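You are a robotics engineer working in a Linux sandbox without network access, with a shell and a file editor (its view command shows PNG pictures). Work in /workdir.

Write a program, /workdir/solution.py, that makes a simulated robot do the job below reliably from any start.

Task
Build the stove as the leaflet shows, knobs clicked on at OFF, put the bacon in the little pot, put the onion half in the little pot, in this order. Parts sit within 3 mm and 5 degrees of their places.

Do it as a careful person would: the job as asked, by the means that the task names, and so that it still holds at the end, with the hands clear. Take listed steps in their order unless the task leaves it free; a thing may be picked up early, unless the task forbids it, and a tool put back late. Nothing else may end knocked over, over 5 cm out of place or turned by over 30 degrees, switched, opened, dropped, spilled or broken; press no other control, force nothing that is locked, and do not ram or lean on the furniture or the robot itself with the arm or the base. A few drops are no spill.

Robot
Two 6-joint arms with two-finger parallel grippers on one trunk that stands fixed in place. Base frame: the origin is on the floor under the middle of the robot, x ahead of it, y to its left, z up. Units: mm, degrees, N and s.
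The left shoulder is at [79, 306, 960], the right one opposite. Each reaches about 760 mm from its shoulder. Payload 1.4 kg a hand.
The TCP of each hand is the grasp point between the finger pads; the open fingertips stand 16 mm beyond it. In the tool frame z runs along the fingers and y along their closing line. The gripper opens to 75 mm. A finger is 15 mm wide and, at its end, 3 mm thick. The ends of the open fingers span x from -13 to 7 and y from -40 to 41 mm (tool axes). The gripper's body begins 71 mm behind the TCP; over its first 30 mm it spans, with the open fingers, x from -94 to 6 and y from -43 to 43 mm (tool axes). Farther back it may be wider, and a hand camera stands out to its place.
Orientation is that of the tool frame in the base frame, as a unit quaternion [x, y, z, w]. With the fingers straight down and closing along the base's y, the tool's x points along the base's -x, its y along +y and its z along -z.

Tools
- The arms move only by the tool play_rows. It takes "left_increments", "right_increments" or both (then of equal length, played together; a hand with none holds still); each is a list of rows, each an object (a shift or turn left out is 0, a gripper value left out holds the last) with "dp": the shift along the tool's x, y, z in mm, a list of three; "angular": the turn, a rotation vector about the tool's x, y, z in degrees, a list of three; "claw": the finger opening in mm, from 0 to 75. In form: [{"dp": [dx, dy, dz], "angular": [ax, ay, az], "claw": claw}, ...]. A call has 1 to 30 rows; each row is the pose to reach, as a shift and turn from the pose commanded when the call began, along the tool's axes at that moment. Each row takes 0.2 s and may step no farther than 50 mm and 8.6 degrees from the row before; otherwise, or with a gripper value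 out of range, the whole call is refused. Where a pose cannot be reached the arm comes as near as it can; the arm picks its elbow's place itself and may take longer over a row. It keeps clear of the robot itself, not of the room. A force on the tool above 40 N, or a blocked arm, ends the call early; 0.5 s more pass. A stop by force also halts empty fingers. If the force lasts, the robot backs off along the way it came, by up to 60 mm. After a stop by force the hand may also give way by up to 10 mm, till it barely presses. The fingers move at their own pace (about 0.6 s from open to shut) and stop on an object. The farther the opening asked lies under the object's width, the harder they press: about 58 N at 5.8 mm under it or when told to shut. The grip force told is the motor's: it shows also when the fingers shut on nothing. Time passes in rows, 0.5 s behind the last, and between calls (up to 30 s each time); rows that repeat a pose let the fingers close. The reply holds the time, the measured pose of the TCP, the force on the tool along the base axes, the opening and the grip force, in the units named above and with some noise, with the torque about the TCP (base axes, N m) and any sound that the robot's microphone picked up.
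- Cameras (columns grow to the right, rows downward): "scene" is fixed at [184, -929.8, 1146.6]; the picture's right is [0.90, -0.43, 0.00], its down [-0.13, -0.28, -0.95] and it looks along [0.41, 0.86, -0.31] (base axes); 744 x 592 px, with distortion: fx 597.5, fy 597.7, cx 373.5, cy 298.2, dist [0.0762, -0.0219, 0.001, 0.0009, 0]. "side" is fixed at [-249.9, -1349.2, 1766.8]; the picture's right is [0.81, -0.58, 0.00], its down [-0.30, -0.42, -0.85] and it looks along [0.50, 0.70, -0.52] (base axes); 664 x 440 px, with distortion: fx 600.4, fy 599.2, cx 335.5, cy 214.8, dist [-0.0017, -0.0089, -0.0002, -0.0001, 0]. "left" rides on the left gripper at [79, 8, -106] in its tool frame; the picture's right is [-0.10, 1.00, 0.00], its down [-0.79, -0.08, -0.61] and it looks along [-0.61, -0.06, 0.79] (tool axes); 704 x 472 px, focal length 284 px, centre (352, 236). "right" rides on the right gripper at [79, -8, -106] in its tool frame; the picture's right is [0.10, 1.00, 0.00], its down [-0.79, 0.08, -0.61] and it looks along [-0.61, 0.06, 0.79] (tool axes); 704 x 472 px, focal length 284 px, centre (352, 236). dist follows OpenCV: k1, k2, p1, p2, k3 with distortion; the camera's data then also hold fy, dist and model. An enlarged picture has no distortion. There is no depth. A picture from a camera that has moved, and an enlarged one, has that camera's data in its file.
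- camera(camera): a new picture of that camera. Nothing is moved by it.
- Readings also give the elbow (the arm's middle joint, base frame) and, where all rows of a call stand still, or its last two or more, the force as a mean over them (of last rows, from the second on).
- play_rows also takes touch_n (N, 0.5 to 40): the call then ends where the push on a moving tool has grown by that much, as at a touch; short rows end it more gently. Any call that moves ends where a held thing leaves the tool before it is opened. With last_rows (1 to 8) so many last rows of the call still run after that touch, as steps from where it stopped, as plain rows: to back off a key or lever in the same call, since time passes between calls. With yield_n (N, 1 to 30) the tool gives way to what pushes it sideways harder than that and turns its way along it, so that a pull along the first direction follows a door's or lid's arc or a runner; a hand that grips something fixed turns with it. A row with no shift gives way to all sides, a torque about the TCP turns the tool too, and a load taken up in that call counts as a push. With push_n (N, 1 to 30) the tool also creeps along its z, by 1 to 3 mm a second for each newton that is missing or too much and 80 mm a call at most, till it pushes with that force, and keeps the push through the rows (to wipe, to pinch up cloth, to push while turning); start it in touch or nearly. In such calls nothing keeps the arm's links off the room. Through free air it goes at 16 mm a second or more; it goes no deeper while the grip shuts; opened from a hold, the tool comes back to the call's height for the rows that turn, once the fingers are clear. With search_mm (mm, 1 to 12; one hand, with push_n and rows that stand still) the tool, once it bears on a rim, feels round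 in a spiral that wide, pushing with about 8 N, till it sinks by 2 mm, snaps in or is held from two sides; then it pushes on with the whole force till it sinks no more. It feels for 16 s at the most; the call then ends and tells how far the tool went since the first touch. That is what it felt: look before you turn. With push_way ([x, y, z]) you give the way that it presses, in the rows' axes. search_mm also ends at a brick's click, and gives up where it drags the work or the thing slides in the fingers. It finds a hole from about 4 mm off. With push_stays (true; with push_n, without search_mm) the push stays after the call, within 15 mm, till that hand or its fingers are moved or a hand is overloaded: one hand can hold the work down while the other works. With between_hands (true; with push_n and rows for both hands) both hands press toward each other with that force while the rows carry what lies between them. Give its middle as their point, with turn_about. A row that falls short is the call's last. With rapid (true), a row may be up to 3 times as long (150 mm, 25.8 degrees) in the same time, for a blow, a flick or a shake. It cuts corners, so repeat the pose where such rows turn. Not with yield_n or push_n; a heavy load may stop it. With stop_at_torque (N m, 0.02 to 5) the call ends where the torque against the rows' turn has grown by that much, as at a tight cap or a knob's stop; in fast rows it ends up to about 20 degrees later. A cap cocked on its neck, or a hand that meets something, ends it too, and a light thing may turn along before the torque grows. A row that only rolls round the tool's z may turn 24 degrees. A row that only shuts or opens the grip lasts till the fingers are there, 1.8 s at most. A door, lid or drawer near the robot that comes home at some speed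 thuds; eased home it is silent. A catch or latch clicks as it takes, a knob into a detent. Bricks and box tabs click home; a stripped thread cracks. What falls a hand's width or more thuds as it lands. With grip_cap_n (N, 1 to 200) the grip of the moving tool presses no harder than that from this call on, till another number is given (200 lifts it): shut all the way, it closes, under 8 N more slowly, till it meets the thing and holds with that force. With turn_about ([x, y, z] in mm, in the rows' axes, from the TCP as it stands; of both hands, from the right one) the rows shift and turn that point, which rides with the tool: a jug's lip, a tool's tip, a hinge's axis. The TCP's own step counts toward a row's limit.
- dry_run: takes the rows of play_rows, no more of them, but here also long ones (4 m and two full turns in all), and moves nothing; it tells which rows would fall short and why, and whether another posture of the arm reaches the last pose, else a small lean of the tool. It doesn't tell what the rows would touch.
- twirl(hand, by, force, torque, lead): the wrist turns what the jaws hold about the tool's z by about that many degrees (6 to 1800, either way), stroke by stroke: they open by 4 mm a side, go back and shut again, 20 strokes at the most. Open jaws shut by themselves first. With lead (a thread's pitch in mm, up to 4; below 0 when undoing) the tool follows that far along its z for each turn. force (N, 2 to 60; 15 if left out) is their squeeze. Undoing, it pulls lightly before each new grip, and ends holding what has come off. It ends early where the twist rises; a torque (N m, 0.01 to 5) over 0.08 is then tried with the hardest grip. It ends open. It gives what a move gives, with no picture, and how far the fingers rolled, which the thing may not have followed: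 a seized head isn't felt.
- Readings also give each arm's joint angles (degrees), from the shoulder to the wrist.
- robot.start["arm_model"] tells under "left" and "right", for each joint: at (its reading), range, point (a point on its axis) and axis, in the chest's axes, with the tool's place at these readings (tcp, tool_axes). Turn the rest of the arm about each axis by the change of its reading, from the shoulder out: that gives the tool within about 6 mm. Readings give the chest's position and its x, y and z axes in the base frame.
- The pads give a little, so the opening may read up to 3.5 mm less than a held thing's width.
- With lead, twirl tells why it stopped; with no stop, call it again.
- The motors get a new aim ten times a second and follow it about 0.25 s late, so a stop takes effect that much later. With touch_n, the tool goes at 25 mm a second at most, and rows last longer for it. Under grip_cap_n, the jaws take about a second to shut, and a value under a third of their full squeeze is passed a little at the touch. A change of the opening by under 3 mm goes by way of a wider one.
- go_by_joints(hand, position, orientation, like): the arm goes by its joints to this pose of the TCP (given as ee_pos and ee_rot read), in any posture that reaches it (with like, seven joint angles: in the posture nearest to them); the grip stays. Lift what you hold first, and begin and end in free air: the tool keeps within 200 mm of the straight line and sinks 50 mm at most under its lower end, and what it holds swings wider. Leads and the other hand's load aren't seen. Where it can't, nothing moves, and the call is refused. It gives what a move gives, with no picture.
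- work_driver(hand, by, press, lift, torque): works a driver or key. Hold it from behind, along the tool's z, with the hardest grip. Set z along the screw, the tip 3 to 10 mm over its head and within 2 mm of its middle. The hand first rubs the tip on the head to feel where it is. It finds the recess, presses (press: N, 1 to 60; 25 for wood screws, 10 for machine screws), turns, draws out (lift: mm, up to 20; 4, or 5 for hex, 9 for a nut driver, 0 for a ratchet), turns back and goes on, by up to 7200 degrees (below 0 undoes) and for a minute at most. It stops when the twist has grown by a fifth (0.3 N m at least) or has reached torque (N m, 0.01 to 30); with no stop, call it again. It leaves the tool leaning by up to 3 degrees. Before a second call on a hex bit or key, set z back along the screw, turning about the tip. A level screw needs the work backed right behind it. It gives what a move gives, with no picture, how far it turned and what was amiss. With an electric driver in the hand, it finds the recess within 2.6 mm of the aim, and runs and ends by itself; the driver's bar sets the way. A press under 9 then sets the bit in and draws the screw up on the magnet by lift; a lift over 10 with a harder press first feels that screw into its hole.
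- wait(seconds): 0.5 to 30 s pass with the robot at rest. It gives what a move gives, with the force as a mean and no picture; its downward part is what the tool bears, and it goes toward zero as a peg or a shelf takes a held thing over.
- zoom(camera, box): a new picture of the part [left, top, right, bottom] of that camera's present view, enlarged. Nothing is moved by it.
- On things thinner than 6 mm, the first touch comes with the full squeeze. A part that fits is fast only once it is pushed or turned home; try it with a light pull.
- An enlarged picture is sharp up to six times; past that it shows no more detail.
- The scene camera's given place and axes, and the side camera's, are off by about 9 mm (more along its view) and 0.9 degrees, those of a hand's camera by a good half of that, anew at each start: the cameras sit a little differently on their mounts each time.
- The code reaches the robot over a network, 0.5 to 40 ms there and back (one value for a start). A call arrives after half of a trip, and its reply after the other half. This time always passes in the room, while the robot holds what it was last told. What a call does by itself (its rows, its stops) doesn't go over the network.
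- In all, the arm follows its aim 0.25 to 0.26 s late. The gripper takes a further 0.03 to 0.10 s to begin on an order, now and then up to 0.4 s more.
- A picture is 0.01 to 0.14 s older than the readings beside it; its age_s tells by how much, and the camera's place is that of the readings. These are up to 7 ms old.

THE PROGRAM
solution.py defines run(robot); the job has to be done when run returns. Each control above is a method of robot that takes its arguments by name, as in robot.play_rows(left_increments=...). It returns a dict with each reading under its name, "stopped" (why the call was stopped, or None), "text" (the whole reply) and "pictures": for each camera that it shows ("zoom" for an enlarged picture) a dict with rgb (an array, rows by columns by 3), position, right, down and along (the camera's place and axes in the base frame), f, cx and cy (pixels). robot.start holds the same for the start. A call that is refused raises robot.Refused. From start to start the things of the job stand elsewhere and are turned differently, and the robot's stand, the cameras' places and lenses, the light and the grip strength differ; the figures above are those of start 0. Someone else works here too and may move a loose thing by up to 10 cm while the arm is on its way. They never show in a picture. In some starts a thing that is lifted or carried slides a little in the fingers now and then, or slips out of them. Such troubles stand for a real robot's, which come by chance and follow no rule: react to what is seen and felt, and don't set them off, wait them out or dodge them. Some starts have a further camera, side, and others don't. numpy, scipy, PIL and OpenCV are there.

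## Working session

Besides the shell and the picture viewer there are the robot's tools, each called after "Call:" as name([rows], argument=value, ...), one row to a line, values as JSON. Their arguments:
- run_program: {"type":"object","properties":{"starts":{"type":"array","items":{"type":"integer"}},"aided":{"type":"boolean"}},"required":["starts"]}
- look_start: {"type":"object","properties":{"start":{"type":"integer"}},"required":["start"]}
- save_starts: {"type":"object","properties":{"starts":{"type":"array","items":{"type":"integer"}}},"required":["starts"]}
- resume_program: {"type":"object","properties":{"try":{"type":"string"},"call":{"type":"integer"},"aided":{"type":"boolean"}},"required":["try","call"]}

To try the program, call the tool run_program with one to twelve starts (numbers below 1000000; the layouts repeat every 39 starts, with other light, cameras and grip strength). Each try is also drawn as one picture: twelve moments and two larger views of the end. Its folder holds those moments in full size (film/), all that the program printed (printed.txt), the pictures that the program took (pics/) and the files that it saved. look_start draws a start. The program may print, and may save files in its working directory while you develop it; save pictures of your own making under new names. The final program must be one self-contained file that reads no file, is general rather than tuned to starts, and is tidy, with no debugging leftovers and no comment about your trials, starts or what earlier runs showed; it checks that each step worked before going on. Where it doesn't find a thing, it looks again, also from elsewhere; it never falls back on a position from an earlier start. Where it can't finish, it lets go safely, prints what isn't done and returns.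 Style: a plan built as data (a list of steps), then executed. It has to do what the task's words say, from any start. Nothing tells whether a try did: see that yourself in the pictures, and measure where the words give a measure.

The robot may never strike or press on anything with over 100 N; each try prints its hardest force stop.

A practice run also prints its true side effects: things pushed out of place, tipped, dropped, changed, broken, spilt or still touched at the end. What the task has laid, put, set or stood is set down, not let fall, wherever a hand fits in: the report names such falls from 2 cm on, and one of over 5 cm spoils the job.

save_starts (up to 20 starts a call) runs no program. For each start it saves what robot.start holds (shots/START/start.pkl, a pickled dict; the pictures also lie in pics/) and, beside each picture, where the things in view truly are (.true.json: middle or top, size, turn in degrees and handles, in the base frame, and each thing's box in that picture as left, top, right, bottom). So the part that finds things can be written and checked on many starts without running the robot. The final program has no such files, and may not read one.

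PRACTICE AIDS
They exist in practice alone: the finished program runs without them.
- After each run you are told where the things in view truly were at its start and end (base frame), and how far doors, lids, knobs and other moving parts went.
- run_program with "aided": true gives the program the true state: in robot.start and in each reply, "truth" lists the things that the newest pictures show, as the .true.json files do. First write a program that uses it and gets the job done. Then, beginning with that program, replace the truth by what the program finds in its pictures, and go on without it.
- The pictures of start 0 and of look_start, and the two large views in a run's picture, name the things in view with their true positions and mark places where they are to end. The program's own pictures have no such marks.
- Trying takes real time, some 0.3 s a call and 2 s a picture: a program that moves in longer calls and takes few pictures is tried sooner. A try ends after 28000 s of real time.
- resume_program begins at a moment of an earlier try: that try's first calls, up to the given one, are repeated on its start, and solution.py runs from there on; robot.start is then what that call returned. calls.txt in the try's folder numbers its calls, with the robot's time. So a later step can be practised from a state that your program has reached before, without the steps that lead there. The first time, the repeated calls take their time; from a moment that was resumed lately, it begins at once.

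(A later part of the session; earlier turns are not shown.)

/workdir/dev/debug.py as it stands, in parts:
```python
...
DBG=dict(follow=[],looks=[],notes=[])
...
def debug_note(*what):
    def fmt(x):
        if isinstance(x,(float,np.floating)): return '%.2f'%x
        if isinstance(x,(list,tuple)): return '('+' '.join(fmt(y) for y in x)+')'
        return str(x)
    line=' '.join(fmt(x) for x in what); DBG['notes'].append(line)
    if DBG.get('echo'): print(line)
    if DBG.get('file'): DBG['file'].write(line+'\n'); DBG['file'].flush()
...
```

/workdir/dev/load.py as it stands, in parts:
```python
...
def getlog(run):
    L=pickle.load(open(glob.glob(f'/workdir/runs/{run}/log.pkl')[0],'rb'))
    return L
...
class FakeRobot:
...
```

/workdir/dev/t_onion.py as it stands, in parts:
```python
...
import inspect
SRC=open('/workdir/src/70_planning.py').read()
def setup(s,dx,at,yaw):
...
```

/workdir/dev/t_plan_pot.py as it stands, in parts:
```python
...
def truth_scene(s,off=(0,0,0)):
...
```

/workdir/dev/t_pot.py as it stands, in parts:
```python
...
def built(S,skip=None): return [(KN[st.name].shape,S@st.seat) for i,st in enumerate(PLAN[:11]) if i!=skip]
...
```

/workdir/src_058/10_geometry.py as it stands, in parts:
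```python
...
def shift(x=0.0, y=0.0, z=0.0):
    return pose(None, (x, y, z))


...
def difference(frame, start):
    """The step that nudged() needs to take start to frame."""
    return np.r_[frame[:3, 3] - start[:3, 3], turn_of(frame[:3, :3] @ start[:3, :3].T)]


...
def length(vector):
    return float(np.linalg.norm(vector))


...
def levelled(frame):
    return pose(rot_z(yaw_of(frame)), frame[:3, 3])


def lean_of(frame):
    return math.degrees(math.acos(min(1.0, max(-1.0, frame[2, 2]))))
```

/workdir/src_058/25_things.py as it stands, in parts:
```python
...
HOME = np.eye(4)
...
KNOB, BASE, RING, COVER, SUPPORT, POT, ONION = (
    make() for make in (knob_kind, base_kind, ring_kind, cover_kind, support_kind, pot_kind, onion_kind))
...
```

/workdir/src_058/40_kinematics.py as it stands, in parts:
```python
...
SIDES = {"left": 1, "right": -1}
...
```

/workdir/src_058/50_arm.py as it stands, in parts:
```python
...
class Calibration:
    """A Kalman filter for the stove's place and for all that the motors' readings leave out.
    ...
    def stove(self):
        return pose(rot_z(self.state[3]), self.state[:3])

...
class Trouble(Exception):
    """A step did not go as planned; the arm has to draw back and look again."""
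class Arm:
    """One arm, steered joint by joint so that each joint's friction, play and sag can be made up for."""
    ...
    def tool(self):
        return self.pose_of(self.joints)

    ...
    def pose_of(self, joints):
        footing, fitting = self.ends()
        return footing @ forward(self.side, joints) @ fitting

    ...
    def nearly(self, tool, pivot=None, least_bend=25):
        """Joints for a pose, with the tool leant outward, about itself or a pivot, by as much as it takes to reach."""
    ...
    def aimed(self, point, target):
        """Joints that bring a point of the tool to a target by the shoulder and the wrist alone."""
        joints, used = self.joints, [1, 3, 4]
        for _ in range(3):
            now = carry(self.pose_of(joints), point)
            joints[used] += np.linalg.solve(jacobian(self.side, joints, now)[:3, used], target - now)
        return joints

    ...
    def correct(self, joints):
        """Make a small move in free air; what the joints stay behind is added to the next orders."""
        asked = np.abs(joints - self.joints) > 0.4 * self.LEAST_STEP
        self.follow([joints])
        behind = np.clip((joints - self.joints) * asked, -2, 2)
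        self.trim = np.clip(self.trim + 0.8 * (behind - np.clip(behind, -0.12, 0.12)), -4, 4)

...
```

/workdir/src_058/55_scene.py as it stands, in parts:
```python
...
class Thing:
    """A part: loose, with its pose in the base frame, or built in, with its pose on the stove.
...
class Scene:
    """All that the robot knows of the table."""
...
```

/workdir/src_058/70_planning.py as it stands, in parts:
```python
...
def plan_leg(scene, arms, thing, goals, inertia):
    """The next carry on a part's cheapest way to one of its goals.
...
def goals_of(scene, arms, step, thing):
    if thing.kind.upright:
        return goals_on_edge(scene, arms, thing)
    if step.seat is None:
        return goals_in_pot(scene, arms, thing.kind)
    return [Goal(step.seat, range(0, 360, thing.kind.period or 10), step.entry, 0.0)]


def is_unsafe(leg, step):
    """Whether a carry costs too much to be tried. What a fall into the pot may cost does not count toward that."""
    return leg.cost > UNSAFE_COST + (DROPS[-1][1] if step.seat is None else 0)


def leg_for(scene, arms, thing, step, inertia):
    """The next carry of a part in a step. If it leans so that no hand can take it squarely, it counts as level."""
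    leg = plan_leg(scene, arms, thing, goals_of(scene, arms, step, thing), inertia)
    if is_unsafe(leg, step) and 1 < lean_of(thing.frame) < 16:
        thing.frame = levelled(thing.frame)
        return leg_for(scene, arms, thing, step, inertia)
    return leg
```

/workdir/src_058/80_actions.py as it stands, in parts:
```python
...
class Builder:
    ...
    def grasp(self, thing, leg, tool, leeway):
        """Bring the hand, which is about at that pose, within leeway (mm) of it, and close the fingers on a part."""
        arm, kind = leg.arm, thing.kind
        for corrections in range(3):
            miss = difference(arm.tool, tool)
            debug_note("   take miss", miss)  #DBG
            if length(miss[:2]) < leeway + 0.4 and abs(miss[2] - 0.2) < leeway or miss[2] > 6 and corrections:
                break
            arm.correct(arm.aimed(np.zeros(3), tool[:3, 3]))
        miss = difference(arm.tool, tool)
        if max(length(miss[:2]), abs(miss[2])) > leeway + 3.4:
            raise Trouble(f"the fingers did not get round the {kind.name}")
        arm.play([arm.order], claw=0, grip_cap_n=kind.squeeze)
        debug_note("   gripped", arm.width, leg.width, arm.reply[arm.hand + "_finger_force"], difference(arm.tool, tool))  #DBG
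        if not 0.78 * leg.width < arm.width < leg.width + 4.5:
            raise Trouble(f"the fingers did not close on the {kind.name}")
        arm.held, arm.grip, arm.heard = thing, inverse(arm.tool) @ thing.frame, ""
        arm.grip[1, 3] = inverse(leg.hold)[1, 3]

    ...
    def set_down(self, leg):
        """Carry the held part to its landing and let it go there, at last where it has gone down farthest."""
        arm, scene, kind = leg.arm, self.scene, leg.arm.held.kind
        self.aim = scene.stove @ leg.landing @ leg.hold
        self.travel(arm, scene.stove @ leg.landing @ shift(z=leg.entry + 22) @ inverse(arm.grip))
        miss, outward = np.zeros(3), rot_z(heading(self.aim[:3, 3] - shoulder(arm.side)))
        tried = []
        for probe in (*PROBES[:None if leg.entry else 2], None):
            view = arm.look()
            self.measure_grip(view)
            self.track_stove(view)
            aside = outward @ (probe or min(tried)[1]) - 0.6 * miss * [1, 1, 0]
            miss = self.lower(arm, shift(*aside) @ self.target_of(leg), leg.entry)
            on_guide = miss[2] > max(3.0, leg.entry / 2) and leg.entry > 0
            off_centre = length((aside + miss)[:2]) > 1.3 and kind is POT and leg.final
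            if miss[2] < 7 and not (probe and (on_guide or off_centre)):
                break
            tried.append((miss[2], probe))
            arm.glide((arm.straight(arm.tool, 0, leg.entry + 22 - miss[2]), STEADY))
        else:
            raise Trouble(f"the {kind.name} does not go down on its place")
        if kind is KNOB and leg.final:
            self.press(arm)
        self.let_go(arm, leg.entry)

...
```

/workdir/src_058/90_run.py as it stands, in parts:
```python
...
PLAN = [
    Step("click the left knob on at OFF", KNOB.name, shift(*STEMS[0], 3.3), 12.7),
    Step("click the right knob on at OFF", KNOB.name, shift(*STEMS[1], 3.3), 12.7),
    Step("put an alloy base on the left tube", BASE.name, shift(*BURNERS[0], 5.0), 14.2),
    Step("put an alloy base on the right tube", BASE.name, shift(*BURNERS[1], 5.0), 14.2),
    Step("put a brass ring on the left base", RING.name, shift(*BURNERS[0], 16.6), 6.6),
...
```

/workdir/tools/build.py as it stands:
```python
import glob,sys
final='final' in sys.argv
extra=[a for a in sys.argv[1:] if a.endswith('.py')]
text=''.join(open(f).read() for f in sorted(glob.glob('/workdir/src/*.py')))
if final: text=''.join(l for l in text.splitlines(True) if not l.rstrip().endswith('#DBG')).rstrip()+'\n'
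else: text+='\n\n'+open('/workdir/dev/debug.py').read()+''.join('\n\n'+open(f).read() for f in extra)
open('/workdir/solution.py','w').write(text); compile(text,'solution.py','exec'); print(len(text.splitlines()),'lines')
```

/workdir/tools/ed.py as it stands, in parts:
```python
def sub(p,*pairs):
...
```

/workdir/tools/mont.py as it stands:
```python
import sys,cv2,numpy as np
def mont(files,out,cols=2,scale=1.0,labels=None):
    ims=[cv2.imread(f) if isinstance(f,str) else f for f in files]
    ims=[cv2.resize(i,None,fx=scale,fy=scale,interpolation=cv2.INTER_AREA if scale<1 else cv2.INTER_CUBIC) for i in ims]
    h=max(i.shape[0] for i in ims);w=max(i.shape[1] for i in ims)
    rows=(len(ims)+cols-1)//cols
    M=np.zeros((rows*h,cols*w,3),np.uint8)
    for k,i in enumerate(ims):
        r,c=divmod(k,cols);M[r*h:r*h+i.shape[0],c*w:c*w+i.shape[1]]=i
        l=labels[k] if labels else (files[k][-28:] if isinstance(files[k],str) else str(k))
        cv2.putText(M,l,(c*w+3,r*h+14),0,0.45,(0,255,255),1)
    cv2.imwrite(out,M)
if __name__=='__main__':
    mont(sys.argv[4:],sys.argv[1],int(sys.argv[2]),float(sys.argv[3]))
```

```bash
cd /workdir && python - <<'EOF'
import glob,re,collections
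rows=[]
for f in glob.glob('runs/0[4-6]*/dbg.txt'):
    final=True; last=None; kind=''
    for l in open(f):
        if l.startswith(' leg'): final='final True' in l; kind=' '.join(l.split()[1:3])
        if 'lowered' in l and not final: last=float(re.findall(r'-?\d+\.\d*',l)[2])
        if l.startswith(('STEP','TROUBLE')) and last is not None:
            rows.append((last,kind,f.split('/')[1],l.strip()[:50] if l.startswith('TROUBLE') else '')); last=None
rows.sort(reverse=True); print(len(rows)); [print(r) for r in rows[:12]]
EOF
cd tools && python - <<'EOF'
from ed import sub
sub('80_actions.py',
('''        arm, kind = leg.arm, thing.kind
        for corrections in range(3):
            miss = difference(arm.tool, tool)
            debug_note("   take miss", miss)  #DBG
            if length(miss[:2]) < leeway + 0.4 and abs(miss[2] - 0.2) < leeway or miss[2] > 6 and corrections:
                break
            arm.correct(arm.aimed(np.zeros(3), tool[:3, 3]))
        miss = difference(arm.tool, tool)
        if max(length(miss[:2]), abs(miss[2])) > leeway + 3.4:
            raise Trouble(f"the fingers did not get round the {kind.name}")
''','''        arm, kind, lowest = leg.arm, thing.kind, math.inf
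        for corrections in itertools.count():
            miss = difference(arm.tool, tool)
            debug_note("   take miss", miss)  #DBG
            lowest, allowed = min(lowest, miss[2]), leeway + (3.2 if corrections > 2 else 0)
            if length(miss[:2]) < allowed + 0.4 and abs(miss[2] - 0.2) < allowed:
                break
            if corrections and lowest > 6 or corrections > 2 and lowest > allowed or corrections > 6:
                raise Trouble(f"the fingers did not get round the {kind.name}")
            arm.correct(arm.aimed(np.zeros(3), tool[:3, 3]))
'''),
('''        """Bring the hand, which is about at that pose, within leeway (mm) of it, and close the fingers on a part."""
''','''        """Bring the hand, which is about at that pose, within leeway (mm) of it, and close the fingers on a part.

        A hand that stays too high rests on something. One that swings past the pose gets more tries and more leeway.
        """
'''),
('''        """Carry the held part to its landing and let it go there, at last where it has gone down farthest."""
''','''        """Carry the held part to its landing and let it go there, at last where it has gone down farthest.

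        Heights are known less well on the table than on the stove, so a part may touch down sooner there.
        """
'''),
('''            if miss[2] < 7 and not''','''            if miss[2] < (7 if leg.final else 15) and not'''))
sub('70_planning.py',
('''    """The next carry of a part in a step. If it leans so that no hand can take it squarely, it counts as level."""
''','''    """The next carry of a part in a step. If it leans so that no hand can take it squarely, it counts as level.

    If it has missed its seat and stands just out of reach, it counts as nearer; the hand makes up for that by leaning.
    """
'''),
('''        return leg_for(scene, arms, thing, step, inertia)
    return leg
''','''        return leg_for(scene, arms, thing, step, inertia)
    if is_unsafe(leg, step) and thing.misses:
        frame, thing.frame = thing.frame, shift(x=-8) @ thing.frame
        leg = plan_leg(scene, arms, thing, goals_of(scene, arms, step, thing), inertia)
        thing.frame = frame
    return leg
'''))
EOF
cd .. && grep -n "def shift" -A3 src/10_geometry.py; cat dev/t_plan_pot.py | head -30
```

```text
87
(5.89, 'brass ring', '055_start507', '')
(5.77, 'little pot', '055_start507', '')
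(5.06, 'little pot', '060_start585', '')
(5.0, 'alloy base', '053_start23', '')
(4.92, 'brass ring', '051_start507', '')
(4.67, 'brass ring', '048_start429', '')
(4.45, 'little pot', '047_start351', '')
(4.38, 'alloy base', '054_start23', '')
(4.07, 'brass ring', '050_start468', '')
(3.94, 'little pot', '048_start429', '')
(3.81, 'brass ring', '060_start585', '')
(3.72, 'little pot', '051_start507', '')
45:def shift(x=0.0, y=0.0, z=0.0):
46-    return pose(None, (x, y, z))
47-
48-
exec(open('/workdir/dev/load.py').read())
def truth_scene(s,off=(0,0,0)):
    S=pickle.load(open(f'/workdir/shots/{s}/start.pkl','rb')); cal=Calibration(); arms=[Arm(FakeRobot(S),h,cal) for h in SIDES]
    T=truth(s); st=[t for t in T if t['name']=='table stove'][0]; cal.put_stove(pose(rot_z(st['yaw']),(*st['centre'][:2],792))); scene=Scene(cal)
    B={t['name']:t for t in T if 'board' in t['name']}
    l,r=B.get('stove grate board'),B.get('little pot board')
    c=st['centre']
    lp=l['centre'][:2] if l else ([r['centre'][0],r['centre'][1]+630] if r else [c[0]-35,c[1]+315]); rp=r['centre'][:2] if r else [lp[0],lp[1]-630]
    scene.boards=[shift(*lp,740),shift(*rp,740)]
    for t in T:
        if t['name'] in NAMES:
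            k=NAMES[t['name']]
            if t['tilt']==90: k=BACON_ON_SIDE; t=dict(t,tilt=0,centre=t['centre'])
            R=scene.rests(k,np.array(t['centre']),t['yaw']); f=min(R,key=lambda f:abs(lean_of(f)-t['tilt'])+abs(carry(f,[0,0,k.height/2])[2]-t['centre'][2]))
            f[:3,3]+=t['centre']-carry(f,[0,0,k.height/2]); scene.loose.append(Thing(k,shift(*off)@f))
    scene.boards=[shift(*off)@b for b in scene.boards]; cal.state[:3]+=off
    return scene,arms
if __name__=='__main__':
  dx=float(([a[1:] for a in sys.argv[1:] if a[0]=='x']+[0])[0]); lim=float(([a[1:] for a in sys.argv[1:] if a[0]=='c']+[0])[0])
  for s in [int(a) for a in sys.argv[1:] if a.isdigit()]:
    scene,arms=truth_scene(s,(dx,0,0)); out=[]; t0=time.time()
    for step in PLAN[:-3]:
        cands=[t for t in scene.loose if t.kind.name==step.name]
        txt=''; worst=0
        for n in range(3):
            def goals(k): return goals_of(scene,arms,step,k)
            leg,thing=min(((plan_leg(scene,arms,t,goals(t.kind),3),t) for t in cands),key=lambda p:p[0].cost); cands=[thing]; worst=max(worst,leg.cost)
            bl=scene.blocks(thing); a=thing.frame@leg.hold; b=scene.stove@leg.landing@leg.hold
            g=[gaps(bl,x[None],hand_points(leg.width+8)).min() for x in (a,b)]; q=[leg.arm.joints_for(x) for x in (a,b)]
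            tilt=np.degrees(np.arctan2(leg.hold[2,0],-leg.hold[2,2]))
```

```bash
cd /workdir && export OMP_NUM_THREADS=1 OPENBLAS_NUM_THREADS=1 && cat > dev/t_far.py <<'EOF'
exec(open('/workdir/dev/load.py').read())
L=getlog('060_start585'); print(L['looks'][65].keys())
l=L['looks'][65]; cal=Calibration(); arms=[Arm(FakeRobot(L['start']),h,cal) for h in SIDES]
st=l.get('state',l.get('cal')); cal.state=np.array(st).copy(); sc=Scene(cal)
sc.boards=[shift(625,390,740),shift(625,-240,740)]
for k,step in zip((KNOB,KNOB,BASE,BASE,RING,RING,COVER,COVER,SUPPORT,SUPPORT),PLAN): sc.built.append(Thing(k,step.seat))
f=[x for x in L['fits'] if x['i']==65 and x['what']=='inspect'][0]['frame']
print(f[:3,3],(sc.stove@PLAN[10].seat)[:3,3])
for dx in (0,2,4):
  for misses in (0,1):
    t=Thing(POT,shift(x=dx)@levelled(f)); sc.loose=[t]
    if misses: t.misses.append((HOME,np.zeros(3)))
    leg=leg_for(sc,arms,t,PLAN[10],3); tool=t.frame@leg.hold
    print(dx,misses,leg.arm.hand,'%.1f'%leg.cost,leg.final,180-lean_of(leg.hold),'lean at take/30/50 up',[difference(leg.arm.pose_of(leg.arm.nearly(shift(z=z)@tool)),shift(z=z)@tool).round(1)[[0,2,4]] for z in (0,30,50)])
EOF
python dev/t_far.py && python tools/build.py
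```

```text
dict_keys(['h', 'pic', 'angles', 'frame', 'width', 'mount', 'tool', 'truth'])Traceback (most recent call last):
  File "/workdir/dev/t_far.py", line 8, in <module>
    print(f[:3,3],(sc.stove@PLAN[10].seat)[:3,3])
                   ^^^^^^^^
  File "/workdir/src/55_scene.py", line 55, in stove
    return self.calibration.stove
           ^^^^^^^^^^^^^^^^^^^^^^
  File "/workdir/src/50_arm.py", line 27, in stove
    return pose(rot_z(self.state[3]), self.state[:3])
                      ~~~~~~~~~~^^^
IndexError: too many indices for array: array is 0-dimensional, but 1 were indexed
```

```bash
cd /workdir && export OMP_NUM_THREADS=1 OPENBLAS_NUM_THREADS=1 && sed -n 5p dev/debug.py | cut -c200-600; sed -i "s/^st=l.get.*/F=L['follow'][-30]; print(F.keys()); cal.state=np.array([x for x in L['follow'] if x['h']=='right' and x['held']=='little pot'][-1]['cal']).copy(); sc=Scene(cal)/" dev/t_far.py && python dev/t_far.py && python tools/build.py
```

```text
rim=arm.trim.copy(),clock=arm.reply['clock'],force=arm.reply[arm.hand+'_wrist_force']))
dict_keys(['h', 'pic', 'angles', 'frame', 'width', 'mount', 'tool', 'truth'])
dict_keys(['h', 'want', 'ways', 'got', 'order', 'path', 'held', 'grip', 'push', 'trim', 'clock', 'force'])Traceback (most recent call last):
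  File "/workdir/dev/t_far.py", line 4, in <module>
    F=L['follow'][-30]; print(F.keys()); cal.state=np.array([x for x in L['follow'] if x['h']=='right' and x['held']=='little pot'][-1]['cal']).copy(); sc=Scene(cal)
                                                            ~~~~~~~~~~~~~~~~~~~~~~~~~~~~~~~~~~~~~~~~~~~~~~~~~~~~~~~~~~~~~~~~~~~~~~~~~~~^^^^^^^
KeyError: 'cal'
```

```bash
cd /workdir && export OMP_NUM_THREADS=1 OPENBLAS_NUM_THREADS=1 && cat > dev/t_far.py <<'EOF'
exec(open('/workdir/dev/t_plan_pot.py').read().split("if __name__")[0])
sc,arms=truth_scene(0)
for k,step in zip((KNOB,KNOB,BASE,BASE,RING,RING,COVER,COVER,SUPPORT,SUPPORT),PLAN): sc.built.append(Thing(k,step.seat))
for dx in (0,3,6,9,12):
  for misses in (0,1):
    t=Thing(POT,shift(x=dx)@sc.stove@PLAN[10].seat); sc.loose=[t]
    if misses: t.misses.append((HOME,np.zeros(3)))
    leg=leg_for(sc,arms,t,PLAN[10],3); tool=t.frame@leg.hold
    print(dx,misses,leg.arm.hand,'%.1f'%leg.cost,leg.final,'%.0f'%(180-lean_of(leg.hold)),'lean at take/30/50 up',[difference(leg.arm.pose_of(leg.arm.nearly(shift(z=z)@tool)),shift(z=z)@tool).round(1)[[0,2,4]] for z in (0,30,50)])
EOF
python dev/t_far.py && python tools/build.py
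```

```text
0 0 right 10.3 True 53 lean at take/30/50 up [array([ 0., -0., -0.]), array([ 0., -0., -0.]), array([ 0., -0., -0.])]
0 1 right 10.3 True 53 lean at take/30/50 up [array([ 0., -0., -0.]), array([ 0., -0., -0.]), array([ 0., -0., -0.])]
3 0 right 10.5 True 53 lean at take/30/50 up [array([ 0., -0.,  0.]), array([ 0., -0.,  0.]), array([ 0., -0.,  0.])]
3 1 right 10.5 True 53 lean at take/30/50 up [array([ 0., -0.,  0.]), array([ 0., -0.,  0.]), array([ 0., -0.,  0.])]
6 0 right 10.7 True 53 lean at take/30/50 up [array([ 0., -0., -0.]), array([ 0., -0., -0.]), array([-0. ,  0. , -0.2])]
6 1 right 10.7 True 53 lean at take/30/50 up [array([ 0., -0., -0.]), array([ 0., -0., -0.]), array([-0. ,  0. , -0.2])]
9 0 right 10.9 True 53 lean at take/30/50 up [array([ 0., -0., -0.]), array([-0., -0.,  0.]), array([ 0. , -0. , -0.8])]
9 1 right 10.9 True 53 lean at take/30/50 up [array([ 0., -0., -0.]), array([-0., -0.,  0.]), array([ 0. , -0. , -0.8])]
12 0 right 11.4 True 53 lean at take/30/50 up [array([ 0., -0.,  0.]), array([ 0., -0.,  0.]), array([ 0. , -0. , -1.1])]
12 1 right 11.4 True 53 lean at take/30/50 up [array([ 0., -0.,  0.]), array([ 0., -0.,  0.]), array([ 0. , -0. , -1.1])]
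2385 lines
```

```bash
cd /workdir && export OMP_NUM_THREADS=1 OPENBLAS_NUM_THREADS=1 && sed -i 's/for dx in (0,3,6,9,12)/for dx in (14,16,18,20,23)/' dev/t_far.py && python dev/t_far.py | cut -c1-170
```

```text
14 0 right 17.7 True 53 lean at take/30/50 up [array([ 0., -0., -0.]), array([ 0. , -0. , -0.1]), array([-0. , -0. , -1.5])]
14 1 right 17.7 True 53 lean at take/30/50 up [array([ 0., -0., -0.]), array([ 0. , -0. , -0.1]), array([-0. , -0. , -1.5])]
16 0 right 27.2 True 53 lean at take/30/50 up [array([-0., -0.,  0.]), array([ 0. ,  0. , -0.5]), array([ 0. ,  0. , -1.8])]
16 1 right 27.2 True 53 lean at take/30/50 up [array([-0., -0.,  0.]), array([ 0. ,  0. , -0.5]), array([ 0. ,  0. , -1.8])]
18 0 left inf True 10 lean at take/30/50 up [array([ -97.6, -133.2,  -10.2]), array([ -99.3, -136.7,  -10.2]), array([-101. , -139.6,  -10.2])]
18 1 right 11.0 True 53 lean at take/30/50 up [array([ 0., -0., -0.]), array([-0. , -0. , -1.1]), array([ 0. , -0. , -2.5])]
20 0 left inf True 10 lean at take/30/50 up [array([ -99. , -133.6,  -10.2]), array([-100.7, -137.2,  -10.2]), array([-102.4, -140.2,  -10.2])]
20 1 right 11.4 True 53 lean at take/30/50 up [array([ 0., -0., -0.]), array([ 0. ,  0. , -1.3]), array([ 0. ,  0. , -2.6])]
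23 0 left inf True 10 lean at take/30/50 up [array([-101.2, -134.3,  -10.2]), array([-102.9, -138. ,  -10.2]), array([-104.5, -141. ,  -10.2])]
23 1 right 22.4 True 53 lean at take/30/50 up [array([-0. ,  0. , -0.1]), array([ 0. , -0. , -1.8]), array([ 0. ,  0. , -3.2])]
```

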